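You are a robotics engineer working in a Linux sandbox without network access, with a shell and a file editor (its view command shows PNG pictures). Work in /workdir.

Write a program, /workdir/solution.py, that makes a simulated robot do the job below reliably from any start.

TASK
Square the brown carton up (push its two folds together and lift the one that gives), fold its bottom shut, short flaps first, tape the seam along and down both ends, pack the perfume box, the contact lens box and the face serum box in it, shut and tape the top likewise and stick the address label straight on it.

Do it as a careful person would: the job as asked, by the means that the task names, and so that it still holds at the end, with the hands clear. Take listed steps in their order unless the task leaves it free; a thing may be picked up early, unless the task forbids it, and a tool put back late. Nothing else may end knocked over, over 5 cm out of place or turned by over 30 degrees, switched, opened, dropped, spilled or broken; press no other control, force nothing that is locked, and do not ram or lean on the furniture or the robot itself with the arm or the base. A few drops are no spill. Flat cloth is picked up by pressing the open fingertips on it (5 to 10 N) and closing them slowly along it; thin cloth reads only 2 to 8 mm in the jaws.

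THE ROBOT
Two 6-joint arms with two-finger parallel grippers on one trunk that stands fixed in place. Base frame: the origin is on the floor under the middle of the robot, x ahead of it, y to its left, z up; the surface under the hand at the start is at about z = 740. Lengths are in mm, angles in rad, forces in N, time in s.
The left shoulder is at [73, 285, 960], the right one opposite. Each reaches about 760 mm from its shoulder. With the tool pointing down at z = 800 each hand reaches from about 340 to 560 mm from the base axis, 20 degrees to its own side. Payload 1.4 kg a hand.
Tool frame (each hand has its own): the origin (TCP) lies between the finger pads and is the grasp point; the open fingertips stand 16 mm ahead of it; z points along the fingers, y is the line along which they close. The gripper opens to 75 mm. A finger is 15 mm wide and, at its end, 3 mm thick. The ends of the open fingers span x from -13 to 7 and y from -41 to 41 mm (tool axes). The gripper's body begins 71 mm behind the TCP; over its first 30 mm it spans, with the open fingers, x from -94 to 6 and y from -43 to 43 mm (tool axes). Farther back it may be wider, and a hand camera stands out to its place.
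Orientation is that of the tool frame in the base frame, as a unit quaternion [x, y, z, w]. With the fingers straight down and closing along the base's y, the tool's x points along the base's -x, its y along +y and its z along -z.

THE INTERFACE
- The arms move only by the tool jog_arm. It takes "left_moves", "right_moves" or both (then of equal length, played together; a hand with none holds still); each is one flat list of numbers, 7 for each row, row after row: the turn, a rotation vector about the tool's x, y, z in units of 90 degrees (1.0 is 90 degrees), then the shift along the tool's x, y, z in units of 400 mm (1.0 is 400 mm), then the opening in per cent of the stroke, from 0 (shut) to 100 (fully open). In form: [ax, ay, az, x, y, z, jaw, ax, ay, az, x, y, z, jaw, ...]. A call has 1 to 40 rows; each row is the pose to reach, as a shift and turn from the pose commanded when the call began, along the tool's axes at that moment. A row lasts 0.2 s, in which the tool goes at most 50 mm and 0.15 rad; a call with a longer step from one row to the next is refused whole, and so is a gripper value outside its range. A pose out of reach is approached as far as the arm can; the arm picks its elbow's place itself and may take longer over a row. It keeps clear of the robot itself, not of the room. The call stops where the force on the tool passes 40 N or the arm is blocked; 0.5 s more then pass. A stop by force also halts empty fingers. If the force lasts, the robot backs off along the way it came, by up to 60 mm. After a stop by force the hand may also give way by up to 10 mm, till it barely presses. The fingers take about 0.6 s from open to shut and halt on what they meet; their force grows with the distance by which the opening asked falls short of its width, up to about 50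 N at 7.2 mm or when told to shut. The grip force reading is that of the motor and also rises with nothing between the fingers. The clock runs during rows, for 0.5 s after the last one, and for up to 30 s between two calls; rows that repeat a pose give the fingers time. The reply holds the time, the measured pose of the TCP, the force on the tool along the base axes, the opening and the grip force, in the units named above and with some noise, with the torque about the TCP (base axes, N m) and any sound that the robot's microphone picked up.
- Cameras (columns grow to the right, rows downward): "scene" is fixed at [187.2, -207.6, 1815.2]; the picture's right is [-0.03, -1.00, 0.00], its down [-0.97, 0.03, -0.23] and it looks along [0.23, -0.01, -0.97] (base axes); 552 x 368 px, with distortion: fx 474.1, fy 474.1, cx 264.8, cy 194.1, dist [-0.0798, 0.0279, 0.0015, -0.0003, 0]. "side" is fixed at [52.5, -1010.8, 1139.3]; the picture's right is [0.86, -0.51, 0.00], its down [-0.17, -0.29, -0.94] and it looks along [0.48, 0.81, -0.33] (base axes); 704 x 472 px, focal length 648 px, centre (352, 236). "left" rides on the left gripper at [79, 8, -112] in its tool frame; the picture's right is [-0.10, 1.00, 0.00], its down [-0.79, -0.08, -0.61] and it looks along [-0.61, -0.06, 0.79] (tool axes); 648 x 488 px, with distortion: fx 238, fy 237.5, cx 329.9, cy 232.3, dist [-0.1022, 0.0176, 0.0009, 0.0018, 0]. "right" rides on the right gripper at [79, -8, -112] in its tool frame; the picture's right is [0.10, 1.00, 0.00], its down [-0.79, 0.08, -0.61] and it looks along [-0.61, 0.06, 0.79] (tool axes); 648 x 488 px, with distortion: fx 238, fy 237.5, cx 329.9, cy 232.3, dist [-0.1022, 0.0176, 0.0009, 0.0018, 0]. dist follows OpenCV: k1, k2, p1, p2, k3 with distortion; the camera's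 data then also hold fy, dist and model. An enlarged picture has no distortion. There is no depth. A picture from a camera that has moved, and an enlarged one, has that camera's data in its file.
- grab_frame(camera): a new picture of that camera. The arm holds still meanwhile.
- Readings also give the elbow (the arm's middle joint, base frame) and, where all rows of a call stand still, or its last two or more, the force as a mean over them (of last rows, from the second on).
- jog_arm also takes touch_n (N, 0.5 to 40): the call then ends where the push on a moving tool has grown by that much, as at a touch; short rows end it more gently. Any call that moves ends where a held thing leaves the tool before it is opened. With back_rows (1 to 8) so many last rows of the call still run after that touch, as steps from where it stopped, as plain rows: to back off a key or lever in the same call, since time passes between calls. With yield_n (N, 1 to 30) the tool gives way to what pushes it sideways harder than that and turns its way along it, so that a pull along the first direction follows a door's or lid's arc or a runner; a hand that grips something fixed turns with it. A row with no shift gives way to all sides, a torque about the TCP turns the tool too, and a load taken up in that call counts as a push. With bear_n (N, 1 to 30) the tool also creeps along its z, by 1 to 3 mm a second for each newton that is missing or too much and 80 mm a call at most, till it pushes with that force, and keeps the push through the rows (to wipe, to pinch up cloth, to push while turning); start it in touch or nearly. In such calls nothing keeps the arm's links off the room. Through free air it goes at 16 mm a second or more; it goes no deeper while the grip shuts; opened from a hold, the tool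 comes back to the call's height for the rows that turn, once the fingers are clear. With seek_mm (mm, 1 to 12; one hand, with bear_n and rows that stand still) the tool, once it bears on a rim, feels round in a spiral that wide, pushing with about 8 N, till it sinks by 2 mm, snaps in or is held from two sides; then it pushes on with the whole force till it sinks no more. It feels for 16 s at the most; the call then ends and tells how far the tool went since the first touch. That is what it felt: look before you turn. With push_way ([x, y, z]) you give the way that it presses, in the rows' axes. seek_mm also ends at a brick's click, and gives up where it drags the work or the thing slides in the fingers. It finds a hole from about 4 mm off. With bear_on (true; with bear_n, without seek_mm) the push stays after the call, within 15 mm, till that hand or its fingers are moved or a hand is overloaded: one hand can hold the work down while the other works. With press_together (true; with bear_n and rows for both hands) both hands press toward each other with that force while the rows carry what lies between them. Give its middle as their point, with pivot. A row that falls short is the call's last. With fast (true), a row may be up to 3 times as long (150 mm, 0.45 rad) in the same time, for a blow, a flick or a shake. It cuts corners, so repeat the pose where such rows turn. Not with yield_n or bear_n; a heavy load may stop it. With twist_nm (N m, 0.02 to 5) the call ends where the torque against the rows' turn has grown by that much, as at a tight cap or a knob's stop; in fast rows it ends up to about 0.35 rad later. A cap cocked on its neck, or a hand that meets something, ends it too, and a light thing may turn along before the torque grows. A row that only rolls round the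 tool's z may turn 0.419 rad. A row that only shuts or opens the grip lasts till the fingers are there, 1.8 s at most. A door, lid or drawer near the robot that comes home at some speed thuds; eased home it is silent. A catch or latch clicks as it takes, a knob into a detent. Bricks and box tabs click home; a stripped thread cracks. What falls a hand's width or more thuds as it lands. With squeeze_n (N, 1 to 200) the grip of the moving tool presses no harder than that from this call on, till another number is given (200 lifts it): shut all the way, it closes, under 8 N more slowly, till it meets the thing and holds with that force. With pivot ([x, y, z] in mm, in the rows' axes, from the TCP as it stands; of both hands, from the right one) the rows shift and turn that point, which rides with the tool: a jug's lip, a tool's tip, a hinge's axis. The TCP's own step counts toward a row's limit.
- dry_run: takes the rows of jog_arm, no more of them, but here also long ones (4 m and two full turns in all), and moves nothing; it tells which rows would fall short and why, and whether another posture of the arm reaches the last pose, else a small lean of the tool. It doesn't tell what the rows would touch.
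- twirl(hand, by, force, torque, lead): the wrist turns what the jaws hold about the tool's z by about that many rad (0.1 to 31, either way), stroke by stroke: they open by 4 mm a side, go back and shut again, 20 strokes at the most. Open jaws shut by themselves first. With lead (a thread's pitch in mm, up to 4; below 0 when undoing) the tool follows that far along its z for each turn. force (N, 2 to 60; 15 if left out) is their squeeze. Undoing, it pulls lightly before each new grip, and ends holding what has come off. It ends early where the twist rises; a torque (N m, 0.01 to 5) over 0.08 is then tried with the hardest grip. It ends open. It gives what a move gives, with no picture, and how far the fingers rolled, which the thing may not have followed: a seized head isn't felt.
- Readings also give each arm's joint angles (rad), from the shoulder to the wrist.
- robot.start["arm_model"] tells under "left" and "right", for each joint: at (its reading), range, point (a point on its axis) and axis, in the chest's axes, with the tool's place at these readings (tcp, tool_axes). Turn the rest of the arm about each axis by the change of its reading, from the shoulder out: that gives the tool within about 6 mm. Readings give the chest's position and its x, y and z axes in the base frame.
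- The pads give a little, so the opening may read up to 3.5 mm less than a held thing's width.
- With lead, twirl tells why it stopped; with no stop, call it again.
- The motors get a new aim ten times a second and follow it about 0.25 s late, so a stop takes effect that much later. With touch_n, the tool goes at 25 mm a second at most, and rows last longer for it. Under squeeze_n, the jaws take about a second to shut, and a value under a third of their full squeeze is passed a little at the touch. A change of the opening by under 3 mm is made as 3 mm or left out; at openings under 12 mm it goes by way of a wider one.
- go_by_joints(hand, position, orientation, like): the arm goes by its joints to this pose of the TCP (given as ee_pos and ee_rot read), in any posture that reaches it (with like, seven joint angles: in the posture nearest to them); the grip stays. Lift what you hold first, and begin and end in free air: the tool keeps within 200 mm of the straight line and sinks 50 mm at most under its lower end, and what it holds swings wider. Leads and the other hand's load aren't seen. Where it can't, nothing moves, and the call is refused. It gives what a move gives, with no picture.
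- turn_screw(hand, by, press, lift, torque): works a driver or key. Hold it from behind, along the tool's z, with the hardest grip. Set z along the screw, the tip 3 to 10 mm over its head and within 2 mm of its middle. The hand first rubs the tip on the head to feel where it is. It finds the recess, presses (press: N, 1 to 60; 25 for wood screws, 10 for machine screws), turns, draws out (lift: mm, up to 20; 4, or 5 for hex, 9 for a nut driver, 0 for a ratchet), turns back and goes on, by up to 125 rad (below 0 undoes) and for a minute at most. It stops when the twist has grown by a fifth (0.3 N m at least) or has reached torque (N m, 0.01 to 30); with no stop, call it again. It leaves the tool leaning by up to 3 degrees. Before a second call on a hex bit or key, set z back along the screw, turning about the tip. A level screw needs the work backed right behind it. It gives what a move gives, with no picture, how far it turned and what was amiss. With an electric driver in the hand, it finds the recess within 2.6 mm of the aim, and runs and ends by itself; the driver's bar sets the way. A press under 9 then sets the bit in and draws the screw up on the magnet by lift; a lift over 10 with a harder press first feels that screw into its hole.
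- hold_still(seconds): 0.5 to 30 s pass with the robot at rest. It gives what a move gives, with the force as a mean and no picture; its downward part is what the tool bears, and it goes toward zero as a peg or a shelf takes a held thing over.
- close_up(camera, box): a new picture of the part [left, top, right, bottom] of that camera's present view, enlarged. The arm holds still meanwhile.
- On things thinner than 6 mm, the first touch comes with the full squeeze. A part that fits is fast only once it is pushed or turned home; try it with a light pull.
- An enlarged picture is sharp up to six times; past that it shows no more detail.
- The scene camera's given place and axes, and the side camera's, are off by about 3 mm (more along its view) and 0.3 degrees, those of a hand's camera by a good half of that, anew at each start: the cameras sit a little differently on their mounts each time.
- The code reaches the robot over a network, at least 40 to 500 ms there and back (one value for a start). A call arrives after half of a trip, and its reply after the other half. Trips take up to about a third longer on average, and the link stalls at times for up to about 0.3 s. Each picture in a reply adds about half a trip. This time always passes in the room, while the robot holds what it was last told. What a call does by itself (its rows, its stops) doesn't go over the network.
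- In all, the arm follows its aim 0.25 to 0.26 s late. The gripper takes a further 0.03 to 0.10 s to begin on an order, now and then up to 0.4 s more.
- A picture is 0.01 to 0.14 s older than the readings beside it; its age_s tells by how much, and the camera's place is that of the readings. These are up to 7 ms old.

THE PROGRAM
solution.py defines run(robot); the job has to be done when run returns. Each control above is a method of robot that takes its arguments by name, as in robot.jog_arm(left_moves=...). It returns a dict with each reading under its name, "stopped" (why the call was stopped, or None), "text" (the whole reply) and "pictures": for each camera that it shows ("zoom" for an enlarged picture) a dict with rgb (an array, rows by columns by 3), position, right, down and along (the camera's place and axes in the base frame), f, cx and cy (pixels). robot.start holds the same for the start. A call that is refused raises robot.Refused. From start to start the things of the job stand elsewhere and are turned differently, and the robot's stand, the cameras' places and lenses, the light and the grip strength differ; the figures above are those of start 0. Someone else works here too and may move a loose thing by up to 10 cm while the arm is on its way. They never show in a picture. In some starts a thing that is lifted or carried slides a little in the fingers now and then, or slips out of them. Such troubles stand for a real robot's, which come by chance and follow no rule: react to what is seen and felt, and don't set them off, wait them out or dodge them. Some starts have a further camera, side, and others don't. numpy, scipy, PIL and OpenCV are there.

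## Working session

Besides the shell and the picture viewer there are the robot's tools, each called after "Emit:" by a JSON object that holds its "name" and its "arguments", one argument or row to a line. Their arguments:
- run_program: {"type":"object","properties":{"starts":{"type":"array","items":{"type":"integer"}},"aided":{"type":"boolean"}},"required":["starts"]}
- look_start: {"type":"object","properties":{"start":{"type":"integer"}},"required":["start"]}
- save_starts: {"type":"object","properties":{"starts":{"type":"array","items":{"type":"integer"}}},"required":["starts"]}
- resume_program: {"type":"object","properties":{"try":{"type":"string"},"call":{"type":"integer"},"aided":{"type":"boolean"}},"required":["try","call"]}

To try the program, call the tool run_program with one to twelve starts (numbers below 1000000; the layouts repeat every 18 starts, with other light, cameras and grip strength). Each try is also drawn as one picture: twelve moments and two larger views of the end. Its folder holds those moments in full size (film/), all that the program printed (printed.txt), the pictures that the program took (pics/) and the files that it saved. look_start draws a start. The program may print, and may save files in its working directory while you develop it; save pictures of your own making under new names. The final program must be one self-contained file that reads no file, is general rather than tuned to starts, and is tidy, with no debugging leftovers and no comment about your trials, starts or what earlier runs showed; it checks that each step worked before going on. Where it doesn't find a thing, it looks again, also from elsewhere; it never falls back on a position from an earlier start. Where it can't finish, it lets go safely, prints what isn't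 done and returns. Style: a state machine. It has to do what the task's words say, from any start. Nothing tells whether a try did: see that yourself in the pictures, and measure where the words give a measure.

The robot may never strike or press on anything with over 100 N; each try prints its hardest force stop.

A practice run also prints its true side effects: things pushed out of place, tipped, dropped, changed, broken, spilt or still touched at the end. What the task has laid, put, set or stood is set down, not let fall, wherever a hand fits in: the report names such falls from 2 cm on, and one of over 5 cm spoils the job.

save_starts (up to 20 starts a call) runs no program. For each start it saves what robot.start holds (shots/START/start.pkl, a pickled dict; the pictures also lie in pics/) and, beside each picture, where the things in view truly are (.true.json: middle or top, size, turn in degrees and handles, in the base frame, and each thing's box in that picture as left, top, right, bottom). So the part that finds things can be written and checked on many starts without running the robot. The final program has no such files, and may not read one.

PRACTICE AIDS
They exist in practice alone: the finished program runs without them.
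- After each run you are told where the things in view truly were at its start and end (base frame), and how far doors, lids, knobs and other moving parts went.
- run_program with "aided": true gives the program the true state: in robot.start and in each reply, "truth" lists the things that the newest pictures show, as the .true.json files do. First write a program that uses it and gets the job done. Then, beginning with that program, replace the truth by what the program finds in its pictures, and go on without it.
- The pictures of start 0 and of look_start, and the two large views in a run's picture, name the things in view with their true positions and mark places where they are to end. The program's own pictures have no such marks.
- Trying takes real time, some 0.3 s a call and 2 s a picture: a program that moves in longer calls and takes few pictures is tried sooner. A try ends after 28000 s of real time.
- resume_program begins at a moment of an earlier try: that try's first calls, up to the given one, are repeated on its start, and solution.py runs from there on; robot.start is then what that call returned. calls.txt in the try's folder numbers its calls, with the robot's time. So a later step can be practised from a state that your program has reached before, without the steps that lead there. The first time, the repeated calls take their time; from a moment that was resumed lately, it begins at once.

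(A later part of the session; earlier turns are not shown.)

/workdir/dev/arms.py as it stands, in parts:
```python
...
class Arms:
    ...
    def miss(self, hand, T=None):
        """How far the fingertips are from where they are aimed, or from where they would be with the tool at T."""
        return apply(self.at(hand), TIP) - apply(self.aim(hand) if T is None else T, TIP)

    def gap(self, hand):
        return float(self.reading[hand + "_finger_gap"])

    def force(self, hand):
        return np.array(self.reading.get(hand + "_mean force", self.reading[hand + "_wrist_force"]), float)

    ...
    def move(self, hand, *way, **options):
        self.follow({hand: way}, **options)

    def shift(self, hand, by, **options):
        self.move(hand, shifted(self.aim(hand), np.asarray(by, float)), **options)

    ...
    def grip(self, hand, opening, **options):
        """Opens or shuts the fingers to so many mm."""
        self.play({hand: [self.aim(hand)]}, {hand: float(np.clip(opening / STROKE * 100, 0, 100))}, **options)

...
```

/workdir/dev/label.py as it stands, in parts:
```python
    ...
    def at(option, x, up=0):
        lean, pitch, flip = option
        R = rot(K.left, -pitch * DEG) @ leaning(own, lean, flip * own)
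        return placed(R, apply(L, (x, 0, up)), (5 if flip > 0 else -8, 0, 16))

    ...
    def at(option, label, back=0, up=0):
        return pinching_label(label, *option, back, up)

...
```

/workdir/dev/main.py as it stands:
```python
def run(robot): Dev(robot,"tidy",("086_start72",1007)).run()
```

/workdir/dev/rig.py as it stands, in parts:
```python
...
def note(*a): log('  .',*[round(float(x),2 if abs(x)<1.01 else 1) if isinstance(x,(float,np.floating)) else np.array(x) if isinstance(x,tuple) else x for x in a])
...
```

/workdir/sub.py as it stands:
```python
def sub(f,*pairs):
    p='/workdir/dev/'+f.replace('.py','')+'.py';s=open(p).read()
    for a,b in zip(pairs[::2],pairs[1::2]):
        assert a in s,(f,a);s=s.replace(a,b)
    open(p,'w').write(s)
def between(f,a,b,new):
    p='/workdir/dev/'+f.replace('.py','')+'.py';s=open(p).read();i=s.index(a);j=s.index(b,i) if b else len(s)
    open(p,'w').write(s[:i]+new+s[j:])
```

View /tmp/a.png

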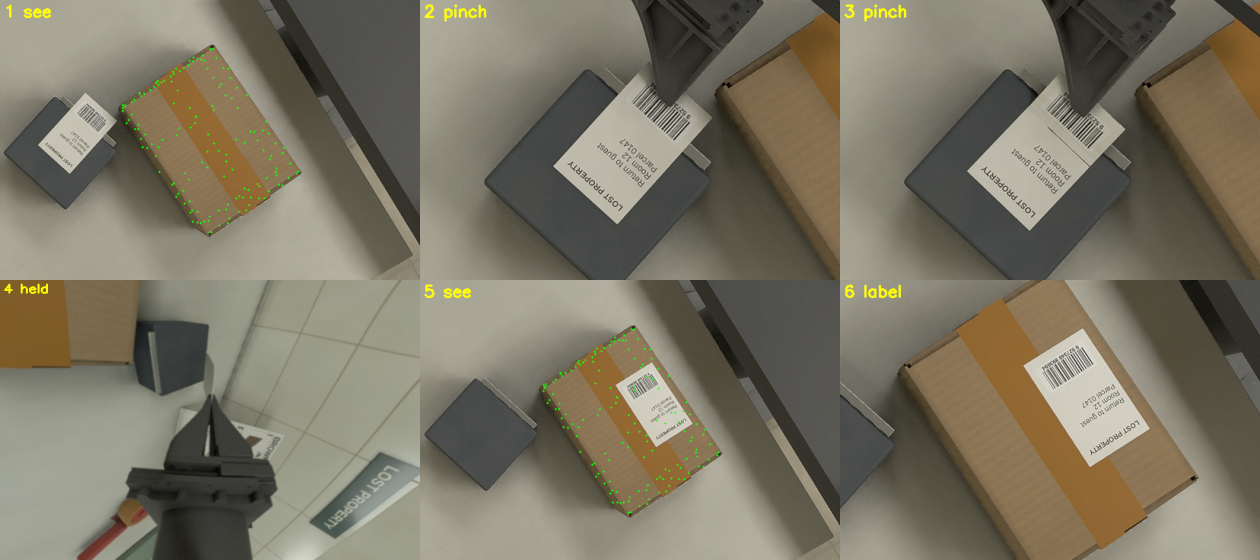

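```bash
cd /workdir; cat > /tmp/e.py <<'E'
from sub import *
between('label','    # The hand advances as','    arms.grip(hand, 0)\n    arms.move(hand, at(L, 0, 45)','''    # The fingers bend the label's end up as they shut, so the hand goes with it.
    with suppress(Stopped):
        for step, opening in (((8, 0, 0), 12), ((4, 0, 6), 0)):
            arms.shift(hand, L[:3, :3] @ step, speed=40)
            arms.grip(hand, opening)
            note("pinch", arms.miss(hand, at(L)), arms.force(hand), arms.gap(hand))
''')
E
PYTHONPATH=. python3 /tmp/e.py; echo 'def run(robot): Dev(robot).run()' > dev/main.py; ./mk.sh; time OMP_NUM_THREADS=1 python3 dev/fake.py
```

```text
0 cpu 56 sim 1371 place 320 -275 L yaw 0 skew 2 [0 0 0 0] -1.4 | place 320 -275 L yaw 0 skew 2 [0 0 0 0] -1.4 | place 320 -185 S yaw 4 skew 85 [0 0 0 0] -5.6 | place 310 -30 U yaw -30 skew 90 [0 0 0 0] -17.0
1 cpu 38 sim 1209 
2 cpu 31 sim 1206 
3 cpu 28 sim 1190 
4 cpu 33 sim 1179 
5 cpu 34 sim 1173 
6 cpu 32 sim 1205 
7 cpu 34 sim 1222 
8 cpu 29 sim 1095 
9 cpu 36 sim 1255 place 310 -110 U yaw -46 skew 90 [0 0 0 0] -3.8
10 cpu 34 sim 1198 
11 cpu 32 sim 1182 
12 cpu 32 sim 1203 
13 cpu 33 sim 1208 
14 cpu 33 sim 1230 
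15 cpu 39 sim 1237 
16 cpu 33 sim 1178 
17 cpu 39 sim 1256 place 310 -110 U yaw -38 skew 90 [0 0 0 0] -1.5
real	5m36.607s
user	10m14.819s
sys	0m10.210s
```

Emit:
{"name": "run_program", "arguments": {
  "starts": [47,66,67,69,89,1008,1009,1011,1017,1020,1022,1025]
}}

```text
start 47: the program ran to its end; ended at 1735 s after 906 calls; force stops 0; side effects: none; picture: runs/089_start47/film.png
truly, at the start (base frame, mm): brown carton middle [440.0, -175.0, 742.0], turned -86.0 degrees; perfume box middle [399.0, 2.0, 758.0], turned -91.0 degrees; brown carton inside top [396.0, -178.0, 818.0], turned -86.0 degrees; contact lens box middle [464.0, 203.0, 753.0], turned -175.0 degrees; face serum box middle [294.0, 295.0, 757.0], turned 16.0 degrees; address label middle [498.0, 100.0, 815.0], turned -90.0 degrees; brown carton left bottom flap middle [354.0, -151.0, 748.0], turned to 0.0 degrees (shut 90.0, open 0.0); brown carton front bottom flap middle [352.0, -181.0, 742.0], turned to 0.0 degrees (shut 90.0, open 0.0); brown carton left wall middle [438.0, -145.0, 748.0], turned to 2.0 degrees (shut 90.0, open 0.0); brown carton back bottom flap middle [363.0, -331.0, 751.0], turned to 0.0 degrees (shut 90.0, open 0.0); brown carton left top flap middle [523.0, -138.0, 748.0], turned to 0.0 degrees (shut 90.0, open 0.0); brown carton front top flap middle [529.0, -168.0, 742.0], turned to 0.0 degrees (shut 90.0, open 0.0); brown carton back wall middle [451.0, -324.0, 751.0], turned to 178.0 degrees (shut 90.0, open 0.0); brown carton right bottom flap middle [369.0, -360.0, 744.0], turned to -0.0 degrees (shut 90.0, open 0.0); brown carton right wall middle [454.0, -354.0, 744.0], turned to 2.0 degrees (shut 90.0, open 0.0); brown carton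 back top flap middle [540.0, -318.0, 751.0], turned to 0.0 degrees (shut 90.0, open 0.0)
truly, at the end (base frame, mm): brown carton middle [421.0, -184.0, 792.0], turned -52.0 degrees; perfume box middle [370.0, -232.0, 765.0], turned 129.0 degrees; brown carton inside top [361.0, -231.0, 748.0], turned -52.0 degrees; contact lens box middle [324.0, -268.0, 760.0], turned -50.0 degrees; face serum box middle [411.0, -202.0, 764.0], turned 128.0 degrees; address label middle [340.0, -261.0, 845.0], turned -141.0 degrees; red tape gun middle [426.0, -527.0, 769.0], turned 21.0 degrees; brown carton back wall middle [302.0, -281.0, 792.0], turned to 91.2 degrees (shut 90.0, open 0.0); brown carton back top flap middle [332.0, -258.0, 843.0], turned to 90.2 degrees (shut 90.0, open 0.0); brown carton right top flap middle [403.0, -287.0, 839.0], turned to 89.9 degrees (shut 90.0, open 0.0); brown carton right wall middle [427.0, -317.0, 792.0], turned to 88.8 degrees (shut 90.0, open 0.0); brown carton back bottom flap middle [332.0, -258.0, 742.0], turned to 90.0 degrees (shut 90.0, open 0.0)
truly, parts that move: brown carton left bottom flap turns from 90 (shut) to 0 (open) degrees: 0 at the start, 0 to 138.8 on the way, 89.7 at the end; brown carton front bottom flap turns from 90 (shut) to 0 (open) degrees: 0 at the start, -23.6 to 90.3 on the way, 90 at the end; brown carton left wall turns from 90 (shut) to 0 (open) degrees: 2 at the start, 2 to 135 on the way, 88.8 at the end; brown carton back bottom flap turns from 90 (shut) to 0 (open) degrees: 0 at the start, -29.4 to 90.3 on the way, 90 at the end; brown carton left top flap turns from 90 (shut) to 0 (open) degrees: 0 at the start, -1.4 to 140.5 on the way, 89.9 at the end; brown carton front top flap turns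 from 90 (shut) to 0 (open) degrees: 0 at the start, -27.7 to 90.3 on the way, 90.2 at the end; brown carton back wall turns from 90 (shut) to 0 (open) degrees: 178 at the start, 45 to 178 on the way, 91.2 at the end; brown carton right bottom flap turns from 90 (shut) to 0 (open) degrees: -0 at the start, -0 to 148.6 on the way, 89.7 at the end
pack: an arm fell short of its way

start 66: the program ran to its end; ended at 1744 s after 914 calls; force stops 0; side effects: none; picture: runs/089_start66/film.png
truly, at the start (base frame, mm): brown carton middle [500.0, -165.0, 742.0], turned -90.0 degrees; perfume box middle [496.0, 4.0, 758.0], turned 176.0 degrees; brown carton inside top [455.0, -165.0, 818.0], turned -90.0 degrees; contact lens box middle [351.0, 127.0, 753.0], turned -99.0 degrees; face serum box middle [523.0, 157.0, 757.0], turned -99.0 degrees; address label middle [598.0, 50.0, 815.0], turned -90.0 degrees; brown carton left bottom flap middle [415.0, -135.0, 748.0], turned to 0.0 degrees (shut 90.0, open 0.0); brown carton front bottom flap middle [411.0, -165.0, 742.0], turned to 0.0 degrees (shut 90.0, open 0.0); brown carton back bottom flap middle [411.0, -315.0, 751.0], turned to 0.0 degrees (shut 90.0, open 0.0); brown carton left wall middle [500.0, -135.0, 748.0], turned to 2.0 degrees (shut 90.0, open 0.0); brown carton right bottom flap middle [415.0, -345.0, 744.0], turned to -0.0 degrees (shut 90.0, open 0.0); brown carton back wall middle [500.0, -315.0, 751.0], turned to 178.0 degrees (shut 90.0, open 0.0); brown carton right wall middle [500.0, -345.0, 744.0], turned to 2.0 degrees (shut 90.0, open 0.0); brown carton left top flap middle [585.0, -135.0, 748.0], turned to 0.0 degrees (shut 90.0, open 0.0); brown carton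 front top flap middle [589.0, -165.0, 742.0], turned to 0.0 degrees (shut 90.0, open 0.0); brown carton back top flap middle [589.0, -315.0, 751.0], turned to 0.0 degrees (shut 90.0, open 0.0)
truly, at the end (base frame, mm): brown carton middle [452.0, -97.0, 792.0], turned -54.0 degrees; perfume box middle [402.0, -143.0, 765.0], turned -53.0 degrees; brown carton inside top [390.0, -142.0, 748.0], turned -54.0 degrees; contact lens box middle [354.0, -181.0, 760.0], turned -53.0 degrees; face serum box middle [442.0, -116.0, 764.0], turned -54.0 degrees; address label middle [370.0, -171.0, 845.0], turned -143.0 degrees; red tape gun middle [523.0, -575.0, 769.0], turned 11.0 degrees
truly, parts that move: brown carton left bottom flap turns from 90 (shut) to 0 (open) degrees: 0 at the start, 0 to 136.5 on the way, 89.7 at the end; brown carton front bottom flap turns from 90 (shut) to 0 (open) degrees: 0 at the start, -23.8 to 90.3 on the way, 90 at the end; brown carton back bottom flap turns from 90 (shut) to 0 (open) degrees: 0 at the start, -14.9 to 90.3 on the way, 90 at the end; brown carton left wall turns from 90 (shut) to 0 (open) degrees: 2 at the start, 2 to 135 on the way, 88.9 at the end; brown carton right bottom flap turns from 90 (shut) to 0 (open) degrees: -0 at the start, -0 to 145.2 on the way, 89.7 at the end; brown carton back wall turns from 90 (shut) to 0 (open) degrees: 178 at the start, 45 to 178 on the way, 91.1 at the end; brown carton right wall turns from 90 (shut) to 0 (open) degrees: 2 at the start, 2 to 135 on the way, 88.9 at the end; brown carton left top flap turns from 90 (shut) to 0 (open) degrees: 0 at the start, 0 to 138.8 on the way, 89.9 at the end

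start 67: the program ran to its end; ended at 1828 s after 937 calls; force stops 0; side effects: none; picture: runs/089_start67/film.png
truly, at the start (base frame, mm): brown carton middle [391.0, -84.0, 742.0], turned -94.0 degrees; perfume box middle [283.0, 91.0, 758.0], turned 157.0 degrees; brown carton inside top [347.0, -81.0, 818.0], turned -94.0 degrees; contact lens box middle [262.0, 260.0, 753.0], turned -52.0 degrees; face serum box middle [423.0, 329.0, 757.0], turned -43.0 degrees; address label middle [500.0, 161.0, 815.0], turned -72.0 degrees; brown carton left bottom flap middle [308.0, -48.0, 748.0], turned to 0.0 degrees (shut 90.0, open 0.0); brown carton front bottom flap middle [302.0, -78.0, 742.0], turned to 0.0 degrees (shut 90.0, open 0.0); brown carton left wall middle [393.0, -54.0, 748.0], turned to 2.0 degrees (shut 90.0, open 0.0); brown carton back bottom flap middle [292.0, -228.0, 751.0], turned to 0.0 degrees (shut 90.0, open 0.0); brown carton right bottom flap middle [294.0, -258.0, 744.0], turned to -0.0 degrees (shut 90.0, open 0.0); brown carton back wall middle [381.0, -234.0, 751.0], turned to 178.0 degrees (shut 90.0, open 0.0); label feeder middle [532.0, 171.0, 777.0], turned -72.0 degrees; brown carton left top flap middle [478.0, -60.0, 748.0], turned to 0.0 degrees (shut 90.0, open 0.0); brown carton front top flap middle [480.0, -90.0, 742.0], turned to 0.0 degrees (shut 90.0, open 0.0); brown carton back top flap middle [469.0, -240.0, 751.0], turned to 0.0 degrees (shut 90.0, open 0.0)
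truly, at the end (base frame, mm): brown carton middle [443.0, -118.0, 792.0], turned -63.0 degrees; perfume box middle [385.0, -156.0, 765.0], turned 118.0 degrees; brown carton inside top [375.0, -153.0, 748.0], turned -63.0 degrees; contact lens box middle [330.0, -182.0, 760.0], turned 117.0 degrees; face serum box middle [428.0, -132.0, 764.0], turned 117.0 degrees; address label middle [345.0, -174.0, 845.0], turned -153.0 degrees; red tape gun middle [432.0, -474.0, 769.0], turned 2.0 degrees
truly, parts that move: brown carton left bottom flap turns from 90 (shut) to 0 (open) degrees: 0 at the start, 0 to 139.8 on the way, 89.7 at the end; brown carton front bottom flap turns from 90 (shut) to 0 (open) degrees: 0 at the start, -24 to 90.3 on the way, 90 at the end; brown carton left wall turns from 90 (shut) to 0 (open) degrees: 2 at the start, 2 to 135 on the way, 88.7 at the end; brown carton back bottom flap turns from 90 (shut) to 0 (open) degrees: 0 at the start, -14.1 to 90.3 on the way, 90 at the end; brown carton right bottom flap turns from 90 (shut) to 0 (open) degrees: -0 at the start, -0 to 143.6 on the way, 89.7 at the end; brown carton back wall turns from 90 (shut) to 0 (open) degrees: 178 at the start, 45 to 178 on the way, 91.3 at the end; brown carton left top flap turns from 90 (shut) to 0 (open) degrees: 0 at the start, 0 to 141.5 on the way, 89.9 at the end; brown carton front top flap turns from 90 (shut) to 0 (open) degrees: 0 at the start, -24.1 to 90.3 on the way, 90.2 at the end

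start 69: the program ran to its end; ended at 2339 s after 982 calls; force stops 0; side effects: none; picture: runs/089_start69/film.png
truly, at the start (base frame, mm): brown carton middle [387.0, -120.0, 742.0], turned -83.0 degrees; perfume box middle [371.0, 71.0, 758.0], turned -76.0 degrees; brown carton inside top [342.0, -126.0, 818.0], turned -83.0 degrees; contact lens box middle [436.0, 280.0, 753.0], turned -6.0 degrees; face serum box middle [272.0, 127.0, 757.0], turned -149.0 degrees; address label middle [519.0, 78.0, 815.0], turned -68.0 degrees; brown carton left bottom flap middle [299.0, -100.0, 748.0], turned to 0.0 degrees (shut 90.0, open 0.0); brown carton front bottom flap middle [299.0, -131.0, 742.0], turned to 0.0 degrees (shut 90.0, open 0.0); brown carton left wall middle [383.0, -90.0, 748.0], turned to 2.0 degrees (shut 90.0, open 0.0); brown carton left top flap middle [467.0, -80.0, 748.0], turned to 0.0 degrees (shut 90.0, open 0.0); brown carton back bottom flap middle [316.0, -280.0, 751.0], turned to 0.0 degrees (shut 90.0, open 0.0); brown carton front top flap middle [475.0, -110.0, 742.0], turned to 0.0 degrees (shut 90.0, open 0.0); brown carton back wall middle [405.0, -269.0, 751.0], turned to 178.0 degrees (shut 90.0, open 0.0); label feeder middle [550.0, 91.0, 777.0], turned -68.0 degrees; brown carton right bottom flap middle [324.0, -309.0, 744.0], turned to -0.0 degrees (shut 90.0, open 0.0); brown carton right wall middle [408.0, -299.0, 744.0], turned to 2.0 degrees (shut 90.0, open 0.0)
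truly, at the end (base frame, mm): brown carton middle [429.0, -95.0, 792.0], turned -55.0 degrees; perfume box middle [378.0, -143.0, 765.0], turned 126.0 degrees; brown carton inside top [366.0, -139.0, 748.0], turned -55.0 degrees; contact lens box middle [327.0, -176.0, 760.0], turned 125.0 degrees; face serum box middle [417.0, -111.0, 764.0], turned -54.0 degrees; address label middle [519.0, 78.0, 815.0], turned -68.0 degrees; red tape gun middle [305.0, -486.0, 767.0], turned 58.0 degrees
truly, parts that move: brown carton left bottom flap turns from 90 (shut) to 0 (open) degrees: 0 at the start, 0 to 138.6 on the way, 89.7 at the end; brown carton front bottom flap turns from 90 (shut) to 0 (open) degrees: 0 at the start, -24.8 to 90.3 on the way, 89.8 at the end; brown carton left wall turns from 90 (shut) to 0 (open) degrees: 2 at the start, 2 to 135 on the way, 89 at the end; brown carton left top flap turns from 90 (shut) to 0 (open) degrees: 0 at the start, 0 to 140.5 on the way, 87.3 at the end; brown carton back bottom flap turns from 90 (shut) to 0 (open) degrees: 0 at the start, -22.3 to 90.3 on the way, 89.8 at the end; brown carton front top flap turns from 90 (shut) to 0 (open) degrees: 0 at the start, -24.7 to 76.3 on the way, 43.9 at the end; brown carton back wall turns from 90 (shut) to 0 (open) degrees: 178 at the start, 45 to 178 on the way, 91 at the end; brown carton right bottom flap turns from 90 (shut) to 0 (open) degrees: -0 at the start, -0 to 144.9 on the way, 89.7 at the end
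check_tape: stopped in row 18 (right hand): the held thing left the tool
tape: I can't find the tape gun
tape: I can't find the tape gun
tape: I can't find the tape gun
tape: I can't find the tape gun
tape: I can't find the tape gun
tape: I can't find the tape gun
tape: I didn't manage to tape the top

start 89: the program ran to its end; ended at 1807 s after 1057 calls; force stops 0; side effects: none; picture: runs/089_start89/film.png
truly, at the start (base frame, mm): brown carton middle [449.0, -274.0, 742.0], turned -55.0 degrees; perfume box middle [331.0, -109.0, 758.0], turned 164.0 degrees; brown carton inside top [412.0, -299.0, 818.0], turned -55.0 degrees; contact lens box middle [344.0, 150.0, 753.0], turned 179.0 degrees; face serum box middle [427.0, -47.0, 757.0], turned 95.0 degrees; address label middle [533.0, -17.0, 815.0], turned -108.0 degrees; brown carton left bottom flap middle [362.0, -298.0, 748.0], turned to 0.0 degrees (shut 90.0, open 0.0); brown carton front bottom flap middle [376.0, -325.0, 742.0], turned to 0.1 degrees (shut 90.0, open 0.0); brown carton left wall middle [432.0, -249.0, 748.0], turned to 2.0 degrees (shut 90.0, open 0.0); brown carton back bottom flap middle [462.0, -448.0, 751.0], turned to 0.0 degrees (shut 90.0, open 0.0); brown carton back wall middle [535.0, -397.0, 751.0], turned to 178.0 degrees (shut 90.0, open 0.0); brown carton right bottom flap middle [482.0, -470.0, 744.0], turned to -0.0 degrees (shut 90.0, open 0.0); brown carton left top flap middle [502.0, -201.0, 748.0], turned to 0.0 degrees (shut 90.0, open 0.0); brown carton front top flap middle [522.0, -223.0, 742.0], turned to 0.0 degrees (shut 90.0, open 0.0); brown carton back top flap middle [608.0, -347.0, 751.0], turned to -0.1 degrees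 (shut 90.0, open 0.0); label feeder middle [565.0, -28.0, 777.0], turned -108.0 degrees
truly, at the end (base frame, mm): brown carton middle [433.0, -80.0, 792.0], turned -49.0 degrees; perfume box middle [383.0, -129.0, 765.0], turned -46.0 degrees; brown carton inside top [375.0, -130.0, 748.0], turned -49.0 degrees; contact lens box middle [340.0, -170.0, 760.0], turned -49.0 degrees; face serum box middle [423.0, -98.0, 764.0], turned -49.0 degrees; address label middle [353.0, -162.0, 845.0], turned -138.0 degrees; red tape gun middle [466.0, -695.0, 769.0], turned 12.0 degrees; folded pyjama top middle [420.0, 847.0, 771.0], turned -89.0 degrees; folded pyjama top middle [412.0, 850.0, 750.0], turned -91.0 degrees
truly, parts that move: brown carton left bottom flap turns from 90 (shut) to 0 (open) degrees: 0 at the start, 0 to 143.7 on the way, 89.7 at the end; brown carton front bottom flap turns from 90 (shut) to 0 (open) degrees: 0.1 at the start, -22.2 to 90.3 on the way, 90 at the end; brown carton left wall turns from 90 (shut) to 0 (open) degrees: 2 at the start, 2 to 135 on the way, 89 at the end; brown carton back bottom flap turns from 90 (shut) to 0 (open) degrees: 0 at the start, -26.8 to 90.3 on the way, 90 at the end; brown carton back wall turns from 90 (shut) to 0 (open) degrees: 178 at the start, 45 to 178 on the way, 91 at the end; brown carton right bottom flap turns from 90 (shut) to 0 (open) degrees: -0 at the start, -0 to 147.2 on the way, 89.7 at the end; brown carton left top flap turns from 90 (shut) to 0 (open) degrees: 0 at the start, -0.8 to 145.2 on the way, 89.9 at the end; brown carton front top flap turns from 90 (shut) to 0 (open) degrees: 0 at the start, -23.3 to 90.3 on the way, 90.2 at the end
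clear_table: the right hand can't reach that far
pack: the hand has met a flap
peel_label: the label has stayed on its feeder

start 1008: the program ran to its end; ended at 202 s after 181 calls; force stops 0; side effects: none; picture: runs/089_start1008/film.png
truly, at the start (base frame, mm): brown carton middle [452.0, -280.0, 742.0], turned -75.0 degrees; perfume box middle [316.0, 31.0, 758.0], turned -53.0 degrees; brown carton inside top [409.0, -292.0, 818.0], turned -75.0 degrees; contact lens box middle [225.0, -165.0, 753.0], turned 95.0 degrees; face serum box middle [253.0, 154.0, 757.0], turned -68.0 degrees; address label middle [507.0, -85.0, 815.0], turned -71.0 degrees; brown carton left bottom flap middle [362.0, -274.0, 748.0], turned to 0.0 degrees (shut 90.0, open 0.0); brown carton front bottom flap middle [366.0, -304.0, 742.0], turned to 0.1 degrees (shut 90.0, open 0.0); brown carton back bottom flap middle [405.0, -448.0, 751.0], turned to 0.0 degrees (shut 90.0, open 0.0); brown carton left wall middle [444.0, -251.0, 748.0], turned to 2.0 degrees (shut 90.0, open 0.0); brown carton right bottom flap middle [417.0, -476.0, 744.0], turned to -0.0 degrees (shut 90.0, open 0.0); brown carton back wall middle [491.0, -425.0, 751.0], turned to 178.0 degrees (shut 90.0, open 0.0); brown carton left top flap middle [526.0, -229.0, 748.0], turned to 0.0 degrees (shut 90.0, open 0.0); brown carton front top flap middle [537.0, -257.0, 742.0], turned to 0.0 degrees (shut 90.0, open 0.0); brown carton back top flap middle [577.0, -402.0, 751.0], turned to -0.1 degrees (shut 90.0, open 0.0); brown carton right top flap middle [581.0, -432.0, 744.0], turned to -0.0 degrees (shut 90.0, open 0.0)
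truly, at the end (base frame, mm): brown carton middle [452.0, -280.0, 742.0], turned -75.0 degrees; perfume box middle [316.0, 31.0, 758.0], turned -53.0 degrees; brown carton inside top [409.0, -292.0, 818.0], turned -75.0 degrees; contact lens box middle [225.0, -165.0, 753.0], turned 95.0 degrees; face serum box middle [253.0, 154.0, 757.0], turned -68.0 degrees; address label middle [507.0, -85.0, 815.0], turned -71.0 degrees; red tape gun middle [436.0, -618.0, 769.0], turned 9.0 degrees; brown carton back bottom flap middle [405.0, -448.0, 751.0], turned to 0.0 degrees (shut 90.0, open 0.0); brown carton right bottom flap middle [417.0, -476.0, 744.0], turned to -0.0 degrees (shut 90.0, open 0.0); folded pyjama top middle [370.0, 847.0, 771.0], turned -89.0 degrees; folded pyjama top middle [362.0, 850.0, 750.0], turned -91.0 degrees; brown carton front bottom flap middle [366.0, -304.0, 742.0], turned to 0.1 degrees (shut 90.0, open 0.0); brown carton back wall middle [491.0, -425.0, 751.0], turned to 178.0 degrees (shut 90.0, open 0.0); brown carton left bottom flap middle [362.0, -274.0, 748.0], turned to 0.0 degrees (shut 90.0, open 0.0)
truly, parts that move: brown carton left bottom flap turns from 90 (shut) to 0 (open) degrees: 0 at the start, 0 to 0 on the way, 0 at the end; brown carton front bottom flap turns from 90 (shut) to 0 (open) degrees: 0.1 at the start, 0.1 to 0.1 on the way, 0.1 at the end; brown carton back bottom flap turns from 90 (shut) to 0 (open) degrees: 0 at the start, 0 to 0 on the way, 0 at the end; brown carton left wall turns from 90 (shut) to 0 (open) degrees: 2 at the start, 2 to 2 on the way, 2 at the end; brown carton right bottom flap turns from 90 (shut) to 0 (open) degrees: -0 at the start, -0 to -0 on the way, -0 at the end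; brown carton back wall turns from 90 (shut) to 0 (open) degrees: 178 at the start, 178 to 178 on the way, 178 at the end; brown carton left top flap turns from 90 (shut) to 0 (open) degrees: 0 at the start, 0 to 0 on the way, 0 at the end; brown carton front top flap turns from 90 (shut) to 0 (open) degrees: 0 at the start, 0 to 0 on the way, 0 at the end
clear_table: the contact lens box isn't where it was
clear_table: the contact lens box isn't where it was
clear_table: the contact lens box isn't where it was
clear_table: the contact lens box isn't where it was
clear_table: the contact lens box isn't where it was
clear_table: I didn't manage to move the contact lens box aside

start 1009: the program ran to its end; ended at 1582 s after 938 calls; force stops 0; side effects: none; picture: runs/089_start1009/film.png
truly, at the start (base frame, mm): perfume box middle [381.0, 36.0, 758.0], turned -178.0 degrees; brown carton inside top [486.0, -165.0, 818.0], turned -72.0 degrees; contact lens box middle [420.0, 220.0, 753.0], turned 142.0 degrees; face serum box middle [490.0, 38.0, 757.0], turned 33.0 degrees; address label middle [618.0, 68.0, 815.0], turned -68.0 degrees; brown carton left bottom flap middle [439.0, -149.0, 748.0], turned to 0.0 degrees (shut 90.0, open 0.0); brown carton front bottom flap middle [444.0, -179.0, 742.0], turned to 0.0 degrees (shut 90.0, open 0.0); brown carton left wall middle [520.0, -123.0, 748.0], turned to 2.0 degrees (shut 90.0, open 0.0); brown carton back bottom flap middle [490.0, -321.0, 751.0], turned to 0.0 degrees (shut 90.0, open 0.0); brown carton right bottom flap middle [503.0, -349.0, 744.0], turned to -0.0 degrees (shut 90.0, open 0.0); brown carton back wall middle [575.0, -294.0, 751.0], turned to 178.0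 degrees (shut 90.0, open 0.0); brown carton left top flap middle [601.0, -97.0, 748.0], turned to 0.0 degrees (shut 90.0, open 0.0); brown carton front top flap middle [613.0, -124.0, 742.0], turned to 0.0 degrees (shut 90.0, open 0.0); brown carton right wall middle [584.0, -323.0, 744.0], turned to 2.0 degrees (shut 90.0, open 0.0); brown carton back top flap middle [659.0, -267.0, 751.0], turned to 0.0 degrees (shut 90.0, open 0.0); label feeder middle [649.0, 80.0, 777.0], turned -68.0 degrees
truly, at the end (base frame, mm): brown carton middle [481.0, -90.0, 792.0], turned -48.0 degrees; perfume box middle [431.0, -139.0, 765.0], turned -47.0 degrees; brown carton inside top [423.0, -140.0, 748.0], turned -48.0 degrees; contact lens box middle [390.0, -176.0, 760.0], turned -54.0 degrees; face serum box middle [469.0, -106.0, 764.0], turned 132.0 degrees; address label middle [402.0, -170.0, 845.0], turned -138.0 degrees; red tape gun middle [530.0, -543.0, 769.0], turned 10.0 degrees
truly, parts that move: brown carton left bottom flap turns from 90 (shut) to 0 (open) degrees: 0 at the start, 0 to 139.4 on the way, 89.7 at the end; brown carton front bottom flap turns from 90 (shut) to 0 (open) degrees: 0 at the start, -24.1 to 90.3 on the way, 90 at the end; brown carton left wall turns from 90 (shut) to 0 (open) degrees: 2 at the start, 2 to 135 on the way, 89.1 at the end; brown carton back bottom flap turns from 90 (shut) to 0 (open) degrees: 0 at the start, -24.1 to 90.3 on the way, 90 at the end; brown carton right bottom flap turns from 90 (shut) to 0 (open) degrees: -0 at the start, -0 to 145.3 on the way, 89.7 at the end; brown carton back wall turns from 90 (shut) to 0 (open) degrees: 178 at the start, 45 to 178 on the way, 90.9 at the end; brown carton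 left top flap turns from 90 (shut) to 0 (open) degrees: 0 at the start, -1.5 to 138.9 on the way, 89.9 at the end; brown carton front top flap turns from 90 (shut) to 0 (open) degrees: 0 at the start, -29.7 to 90.3 on the way, 90.2 at the end

start 1011: the program ran to its end; ended at 1449 s after 964 calls; force stops 0; side effects: none; picture: runs/089_start1011/film.png
truly, at the start (base frame, mm): brown carton middle [489.0, -87.0, 742.0], turned -63.0 degrees; perfume box middle [468.0, 170.0, 758.0], turned 47.0 degrees; brown carton inside top [449.0, -108.0, 818.0], turned -63.0 degrees; contact lens box middle [400.0, 319.0, 753.0], turned -66.0 degrees; face serum box middle [590.0, 282.0, 757.0], turned 6.0 degrees; address label middle [602.0, 121.0, 815.0], turned -67.0 degrees; brown carton left bottom flap middle [400.0, -100.0, 748.0], turned to 0.0 degrees (shut 90.0, open 0.0); brown carton front bottom flap middle [410.0, -128.0, 742.0], turned to 0.0 degrees (shut 90.0, open 0.0); brown carton left wall middle [475.0, -61.0, 748.0], turned to 2.0 degrees (shut 90.0, open 0.0); brown carton back bottom flap middle [479.0, -261.0, 751.0], turned to 0.0 degrees (shut 90.0, open 0.0); brown carton right bottom flap middle [496.0, -286.0, 744.0], turned to -0.0 degrees (shut 90.0, open 0.0); brown carton left top flap middle [550.0, -22.0, 748.0], turned to 0.0 degrees (shut 90.0, open 0.0); brown carton back wall middle [558.0, -220.0, 751.0], turned to 178.0 degrees (shut 90.0, open 0.0); label feeder middle [632.0, 134.0, 777.0], turned -67.0 degrees; brown carton front top flap middle [568.0, -47.0, 742.0], turned to 0.0 degrees (shut 90.0, open 0.0); brown carton right wall middle [572.0, -247.0, 744.0], turned to 2.0 degrees (shut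 90.0, open 0.0)
truly, at the end (base frame, mm): brown carton middle [335.0, -189.0, 866.0], turned -45.0 degrees; perfume box middle [468.0, 170.0, 758.0], turned 47.0 degrees; brown carton inside top [390.0, -134.0, 911.0], turned -45.0 degrees; contact lens box middle [400.0, 319.0, 753.0], turned -66.0 degrees; face serum box middle [590.0, 282.0, 757.0], turned 6.0 degrees; address label middle [602.0, 121.0, 815.0], turned -67.0 degrees; red tape gun middle [527.0, -582.0, 769.0], turned 28.0 degrees
truly, parts that move: brown carton left bottom flap turns from 90 (shut) to 0 (open) degrees: 0 at the start, 0 to 142 on the way, 90 at the end; brown carton front bottom flap turns from 90 (shut) to 0 (open) degrees: 0 at the start, -26.2 to 90.3 on the way, 90.3 at the end; brown carton left wall turns from 90 (shut) to 0 (open) degrees: 2 at the start, 2 to 135 on the way, 88 at the end; brown carton back bottom flap turns from 90 (shut) to 0 (open) degrees: 0 at the start, -16 to 90.3 on the way, 90.3 at the end; brown carton right bottom flap turns from 90 (shut) to 0 (open) degrees: -0 at the start, -0 to 148.7 on the way, 90 at the end; brown carton left top flap turns from 90 (shut) to 0 (open) degrees: 0 at the start, 0 to 0 on the way, 0 at the end; brown carton back wall turns from 90 (shut) to 0 (open) degrees: 178 at the start, 45 to 178 on the way, 92 at the end; brown carton front top flap turns from 90 (shut) to 0 (open) degrees: 0 at the start, -0.5 to 6.6 on the way, 1.1 at the end
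The tape on the bottom isn't whole; I lay another strip.
The tape on the bottom isn't whole; I lay another strip.
The tape on the bottom isn't whole; I lay another strip.
The tape on the bottom isn't whole; I lay another strip.
The tape on the bottom isn't whole; I lay another strip.
The tape on the bottom isn't whole; I lay another strip.
tape: I didn't manage to tape the bottom

start 1017: the program ran to its end; ended at 1688 s after 1050 calls; force stops 0; side effects: none; picture: runs/089_start1017/film.png
truly, at the start (base frame, mm): brown carton middle [379.0, -207.0, 742.0], turned -80.0 degrees; perfume box middle [392.0, 32.0, 758.0], turned -9.0 degrees; brown carton inside top [335.0, -214.0, 818.0], turned -80.0 degrees; contact lens box middle [308.0, 148.0, 753.0], turned 18.0 degrees; face serum box middle [498.0, 141.0, 757.0], turned -77.0 degrees; address label middle [508.0, -18.0, 815.0], turned -83.0 degrees; brown carton front bottom flap middle [292.0, -222.0, 742.0], turned to 0.0 degrees (shut 90.0, open 0.0); brown carton left bottom flap middle [290.0, -192.0, 748.0], turned to 0.0 degrees (shut 90.0, open 0.0); brown carton left wall middle [374.0, -177.0, 748.0], turned to 2.0 degrees (shut 90.0, open 0.0); brown carton back wall middle [405.0, -354.0, 751.0], turned to 178.0 degrees (shut 90.0, open 0.0); brown carton back bottom flap middle [317.0, -370.0, 751.0], turned to 0.0 degrees (shut 90.0, open 0.0); brown carton right bottom flap middle [327.0, -398.0, 744.0], turned to -0.0 degrees (shut 90.0, open 0.0); brown carton right wall middle [410.0, -384.0, 744.0], turned to 2.0 degrees (shut 90.0, open 0.0); brown carton front top flap middle [467.0, -191.0, 742.0], turned to 0.0 degrees (shut 90.0, open 0.0); brown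 carton left top flap middle [458.0, -162.0, 748.0], turned to 0.0 degrees (shut 90.0, open 0.0); brown carton back top flap middle [493.0, -339.0, 751.0], turned to 0.0 degrees (shut 90.0, open 0.0)
truly, at the end (base frame, mm): brown carton middle [453.0, -225.0, 792.0], turned -63.0 degrees; perfume box middle [397.0, -263.0, 765.0], turned 118.0 degrees; brown carton inside top [385.0, -260.0, 748.0], turned -63.0 degrees; contact lens box middle [342.0, -290.0, 760.0], turned 117.0 degrees; face serum box middle [441.0, -242.0, 764.0], turned -62.0 degrees; address label middle [360.0, -288.0, 845.0], turned -152.0 degrees; brown carton back wall middle [318.0, -297.0, 792.0], turned to 90.8 degrees (shut 90.0, open 0.0); red tape gun middle [478.0, -605.0, 769.0], turned -7.0 degrees; brown carton back top flap middle [352.0, -280.0, 843.0], turned to 90.2 degrees (shut 90.0, open 0.0); brown carton right top flap middle [417.0, -322.0, 839.0], turned to 90.2 degrees (shut 90.0, open 0.0); brown carton right wall middle [435.0, -356.0, 792.0], turned to 89.2 degrees (shut 90.0, open 0.0); brown carton back bottom flap middle [352.0, -280.0, 742.0], turned to 90.0 degrees (shut 90.0, open 0.0); brown carton right bottom flap middle [417.0, -322.0, 745.0], turned to 89.7 degrees (shut 90.0, open 0.0); folded pyjama top middle [420.0, 897.0, 771.0], turned -89.0 degrees
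truly, parts that move: brown carton front bottom flap turns from 90 (shut) to 0 (open) degrees: 0 at the start, -24 to 90.3 on the way, 90 at the end; brown carton left bottom flap turns from 90 (shut) to 0 (open) degrees: 0 at the start, 0 to 137.7 on the way, 89.7 at the end; brown carton left wall turns from 90 (shut) to 0 (open) degrees: 2 at the start, 2 to 135 on the way, 89.2 at the end; brown carton back wall turns from 90 (shut) to 0 (open) degrees: 178 at the start, 45 to 178 on the way, 90.8 at the end; brown carton back bottom flap turns from 90 (shut) to 0 (open) degrees: 0 at the start, -18.3 to 90.3 on the way, 90 at the end; brown carton right bottom flap turns from 90 (shut) to 0 (open) degrees: -0 at the start, -0 to 146.2 on the way, 89.7 at the end; brown carton right wall turns from 90 (shut) to 0 (open) degrees: 2 at the start, 2 to 135 on the way, 89.2 at the end; brown carton front top flap turns from 90 (shut) to 0 (open) degrees: 0 at the start, -13.4 to 90.3 on the way, 90.2 at the end
square: neither fold gave

start 1020: the program ran to its end; ended at 1380 s after 804 calls; force stops 0; side effects: none; picture: runs/089_start1020/film.png
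truly, at the start (base frame, mm): brown carton middle [500.0, -165.0, 742.0], turned -90.0 degrees; perfume box middle [496.0, 4.0, 758.0], turned 176.0 degrees; brown carton inside top [455.0, -165.0, 818.0], turned -90.0 degrees; contact lens box middle [351.0, 127.0, 753.0], turned -99.0 degrees; face serum box middle [523.0, 157.0, 757.0], turned -99.0 degrees; address label middle [598.0, 50.0, 815.0], turned -90.0 degrees; brown carton front bottom flap middle [411.0, -165.0, 742.0], turned to 0.0 degrees (shut 90.0, open 0.0); brown carton left bottom flap middle [415.0, -135.0, 748.0], turned to 0.0 degrees (shut 90.0, open 0.0); brown carton back bottom flap middle [411.0, -315.0, 751.0], turned to 0.0 degrees (shut 90.0, open 0.0); brown carton left wall middle [500.0, -135.0, 748.0], turned to 2.0 degrees (shut 90.0, open 0.0); brown carton right bottom flap middle [415.0, -345.0, 744.0], turned to -0.0 degrees (shut 90.0, open 0.0); brown carton back wall middle [500.0, -315.0, 751.0], turned to 178.0 degrees (shut 90.0, open 0.0); brown carton right wall middle [500.0, -345.0, 744.0], turned to 2.0 degrees (shut 90.0, open 0.0); brown carton left top flap middle [585.0, -135.0, 748.0], turned to 0.0 degrees (shut 90.0, open 0.0); brown carton front top flap middle [589.0, -165.0, 742.0], turned to 0.0 degrees (shut 90.0, open 0.0); brown carton back top flap middle [589.0, -315.0, 751.0], turned to 0.0 degrees (shut 90.0, open 0.0)
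truly, at the end (base frame, mm): brown carton middle [322.0, -192.0, 866.0], turned -48.0 degrees; perfume box middle [380.0, 165.0, 758.0], turned -180.0 degrees; brown carton inside top [379.0, -140.0, 911.0], turned -48.0 degrees; contact lens box middle [326.0, 252.0, 753.0], turned -179.0 degrees; face serum box middle [523.0, 157.0, 757.0], turned -99.0 degrees; address label middle [598.0, 50.0, 815.0], turned -90.0 degrees
truly, parts that move: brown carton front bottom flap turns from 90 (shut) to 0 (open) degrees: 0 at the start, -26.2 to 90.3 on the way, 90.2 at the end; brown carton left bottom flap turns from 90 (shut) to 0 (open) degrees: 0 at the start, 0 to 135.7 on the way, 90 at the end; brown carton back bottom flap turns from 90 (shut) to 0 (open) degrees: 0 at the start, -18.2 to 90.3 on the way, 90.3 at the end; brown carton left wall turns from 90 (shut) to 0 (open) degrees: 2 at the start, 2 to 135 on the way, 89 at the end; brown carton right bottom flap turns from 90 (shut) to 0 (open) degrees: -0 at the start, -0 to 148.4 on the way, 90 at the end; brown carton back wall turns from 90 (shut) to 0 (open) degrees: 178 at the start, 45 to 178 on the way, 91 at the end; brown carton right wall turns from 90 (shut) to 0 (open) degrees: 2 at the start, 2 to 135 on the way, 89 at the end; brown carton left top flap turns from 90 (shut) to 0 (open) degrees: 0 at the start, 0 to 0 on the way, 0 at the end
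clear_table: the tape gun isn't where it was
clear_table: the tape gun isn't where it was
clear_table: the tape gun isn't where it was
clear_table: the tape gun isn't where it was
clear_table: the tape gun isn't where it was
clear_table: the tape gun isn't where it was
clear_table: the tape gun isn't where it was
clear_table: the tape gun isn't where it was
clear_table: the tape gun isn't where it was
tape: the tape gun has slid in the fingers
check_tape: stopped in row 16 (right hand): the held thing left the tool
The tape on the bottom isn't whole; I lay another strip.
tape: the right hand can't reach that far
tape: the tape gun isn't where it was
tape: the tape gun isn't where it was
tape: no room to move the tape gun
tape: I didn't manage to tape the bottom

start 1022: the program ran to its end; ended at 1885 s after 1008 calls; force stops 0; side effects: none; picture: runs/089_start1022/film.png
truly, at the start (base frame, mm): brown carton middle [468.0, -109.0, 742.0], turned -93.0 degrees; perfume box middle [389.0, 73.0, 758.0], turned -172.0 degrees; brown carton inside top [423.0, -107.0, 818.0], turned -93.0 degrees; contact lens box middle [380.0, 244.0, 753.0], turned -25.0 degrees; face serum box middle [264.0, 29.0, 757.0], turned -47.0 degrees; address label middle [506.0, 112.0, 815.0], turned -71.0 degrees; brown carton front bottom flap middle [379.0, -104.0, 742.0], turned to 0.0 degrees (shut 90.0, open 0.0); brown carton left bottom flap middle [385.0, -74.0, 748.0], turned to 0.0 degrees (shut 90.0, open 0.0); brown carton back bottom flap middle [371.0, -254.0, 751.0], turned to 0.0 degrees (shut 90.0, open 0.0); brown carton left wall middle [470.0, -79.0, 748.0], turned to 2.0 degrees (shut 90.0, open 0.0); brown carton back wall middle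 [460.0, -259.0, 751.0], turned to 178.0 degrees (shut 90.0, open 0.0); label feeder middle [537.0, 123.0, 777.0], turned -71.0 degrees; brown carton left top flap middle [554.0, -83.0, 748.0], turned to 0.0 degrees (shut 90.0, open 0.0); brown carton front top flap middle [557.0, -114.0, 742.0], turned to 0.0 degrees (shut 90.0, open 0.0); brown carton back top flap middle [548.0, -263.0, 751.0], turned to 0.0 degrees (shut 90.0, open 0.0); red tape gun middle [462.0, -512.0, 769.0], turned 12.0 degrees
truly, at the end (base frame, mm): brown carton middle [450.0, -221.0, 792.0], turned -62.0 degrees; perfume box middle [392.0, -260.0, 765.0], turned -60.0 degrees; brown carton inside top [382.0, -257.0, 748.0], turned -62.0 degrees; contact lens box middle [341.0, -290.0, 760.0], turned 119.0 degrees; face serum box middle [438.0, -240.0, 764.0], turned 118.0 degrees; address label middle [352.0, -289.0, 845.0], turned -153.0 degrees; brown carton back wall middle [314.0, -294.0, 792.0], turned to 90.6 degrees (shut 90.0, open 0.0); brown carton back top flap middle [348.0, -276.0, 843.0], turned to 90.2 degrees (shut 90.0, open 0.0); brown carton right top flap middle [414.0, -318.0, 839.0], turned to 89.9 degrees (shut 90.0, open 0.0); red tape gun middle [471.0, -508.0, 769.0], turned 30.0 degrees; brown carton right wall middle [432.0, -352.0, 792.0], turned to 89.4 degrees (shut 90.0, open 0.0); brown carton back bottom flap middle [348.0, -276.0, 742.0], turned to 90.0 degrees (shut 90.0, open 0.0)
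truly, parts that move: brown carton front bottom flap turns from 90 (shut) to 0 (open) degrees: 0 at the start, -25.2 to 90.3 on the way, 90 at the end; brown carton left bottom flap turns from 90 (shut) to 0 (open) degrees: 0 at the start, 0 to 137.7 on the way, 89.7 at the end; brown carton back bottom flap turns from 90 (shut) to 0 (open) degrees: 0 at the start, -20.4 to 90.3 on the way, 90 at the end; brown carton left wall turns from 90 (shut) to 0 (open) degrees: 2 at the start, 2 to 135 on the way, 89.4 at the end; brown carton back wall turns from 90 (shut) to 0 (open) degrees: 178 at the start, 45 to 178 on the way, 90.6 at the end; brown carton left top flap turns from 90 (shut) to 0 (open) degrees: 0 at the start, 0 to 137.5 on the way, 89.9 at the end; brown carton front top flap turns from 90 (shut) to 0 (open) degrees: 0 at the start, -27.9 to 90.2 on the way, 90.1 at the end; brown carton back top flap turns from 90 (shut) to 0 (open) degrees: 0 at the start, -21.8 to 90.3 on the way, 90.2 at the end
peel_label: the label has stayed on its feeder
peel_label: I can't find the address label
peel_label: I can't find the address label
peel_label: I can't find the address label
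peel_label: I didn't manage to peel the label off

start 1025: the program ran to its end; ended at 680 s after 555 calls; force stops 0; side effects: none; picture: runs/089_start1025/film.png
truly, at the start (base frame, mm): brown carton middle [449.0, -274.0, 742.0], turned -55.0 degrees; perfume box middle [331.0, -109.0, 758.0], turned 164.0 degrees; brown carton inside top [412.0, -299.0, 818.0], turned -55.0 degrees; contact lens box middle [344.0, 150.0, 753.0], turned 179.0 degrees; face serum box middle [427.0, -47.0, 757.0], turned 95.0 degrees; address label middle [533.0, -17.0, 815.0], turned -108.0 degrees; brown carton front bottom flap middle [376.0, -325.0, 742.0], turned to 0.1 degrees (shut 90.0, open 0.0); brown carton left bottom flap middle [362.0, -298.0, 748.0], turned to 0.0 degrees (shut 90.0, open 0.0); brown carton back bottom flap middle [462.0, -448.0, 751.0], turned to 0.0 degrees (shut 90.0, open 0.0); brown carton right bottom flap middle [482.0, -470.0, 744.0], turned to -0.0 degrees (shut 90.0, open 0.0); brown carton left wall middle [432.0, -249.0, 748.0], turned to 2.0 degrees (shut 90.0, open 0.0); brown carton back wall middle [535.0, -397.0, 751.0], turned to 178.0 degrees (shut 90.0, open 0.0); brown carton right wall middle [552.0, -422.0, 744.0], turned to 2.0 degrees (shut 90.0, open 0.0); brown carton left top flap middle [502.0, -201.0, 748.0], turned to 0.0 degrees (shut 90.0, open 0.0); brown carton front top flap middle [522.0, -223.0, 742.0], turned to 0.0 degrees (shut 90.0, open 0.0); brown carton back top flap middle [608.0, -347.0, 751.0], turned to -0.1 degrees (shut 90.0, open 0.0)
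truly, at the end (base frame, mm): brown carton middle [449.0, -274.0, 742.0], turned -55.0 degrees; perfume box middle [438.0, 169.0, 758.0], turned 91.0 degrees; brown carton inside top [412.0, -299.0, 818.0], turned -55.0 degrees; contact lens box middle [344.0, 150.0, 753.0], turned 179.0 degrees; face serum box middle [323.0, 212.0, 757.0], turned -179.0 degrees; address label middle [533.0, -17.0, 815.0], turned -108.0 degrees; brown carton back bottom flap middle [462.0, -448.0, 751.0], turned to 0.0 degrees (shut 90.0, open 0.0); brown carton right bottom flap middle [482.0, -470.0, 744.0], turned to -0.0 degrees (shut 90.0, open 0.0); folded pyjama top middle [420.0, 847.0, 771.0], turned -89.0 degrees; brown carton front bottom flap middle [376.0, -325.0, 742.0], turned to 0.1 degrees (shut 90.0, open 0.0); folded pyjama top middle [412.0, 850.0, 750.0], turned -91.0 degrees; brown carton left bottom flap middle [362.0, -298.0, 748.0], turned to 0.0 degrees (shut 90.0, open 0.0); red tape gun middle [519.0, -691.0, 769.0], turned 11.0 degrees
truly, parts that move: brown carton front bottom flap turns from 90 (shut) to 0 (open) degrees: 0.1 at the start, 0.1 to 0.1 on the way, 0.1 at the end; brown carton left bottom flap turns from 90 (shut) to 0 (open) degrees: 0 at the start, 0 to 0 on the way, 0 at the end; brown carton back bottom flap turns from 90 (shut) to 0 (open) degrees: 0 at the start, 0 to 0 on the way, 0 at the end; brown carton right bottom flap turns from 90 (shut) to 0 (open) degrees: -0 at the start, -0 to -0 on the way, -0 at the end; brown carton left wall turns from 90 (shut) to 0 (open) degrees: 2 at the start, 2 to 2 on the way, 2 at the end; brown carton back wall turns from 90 (shut) to 0 (open) degrees: 178 at the start, 178 to 178 on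 the way, 178 at the end; brown carton right wall turns from 90 (shut) to 0 (open) degrees: 2 at the start, 2 to 2 on the way, 2 at the end; brown carton left top flap turns from 90 (shut) to 0 (open) degrees: 0 at the start, 0 to 0 on the way, 0 at the end
clear_table: the right hand can't reach that far
clear_table: the right hand can't reach that far
clear_table: the tape gun isn't where it was
clear_table: the tape gun isn't where it was
clear_table: the tape gun isn't where it was
clear_table: the tape gun isn't where it was
clear_table: the tape gun isn't where it was
clear_table: the tape gun isn't where it was
clear_table: the tape gun isn't where it was
clear_table: the tape gun isn't where it was
clear_table: the tape gun isn't where it was
clear_table: the tape gun isn't where it was
clear_table: the tape gun isn't where it was
clear_table: the tape gun isn't where it was
clear_table: the tape gun isn't where it was
clear_table: the tape gun isn't where it was
clear_table: the tape gun isn't where it was
clear_table: the tape gun isn't where it was
clear_table: the tape gun isn't where it was
clear_table: the tape gun isn't where it was
clear_table: the tape gun isn't where it was
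clear_table: the tape gun isn't where it was
```

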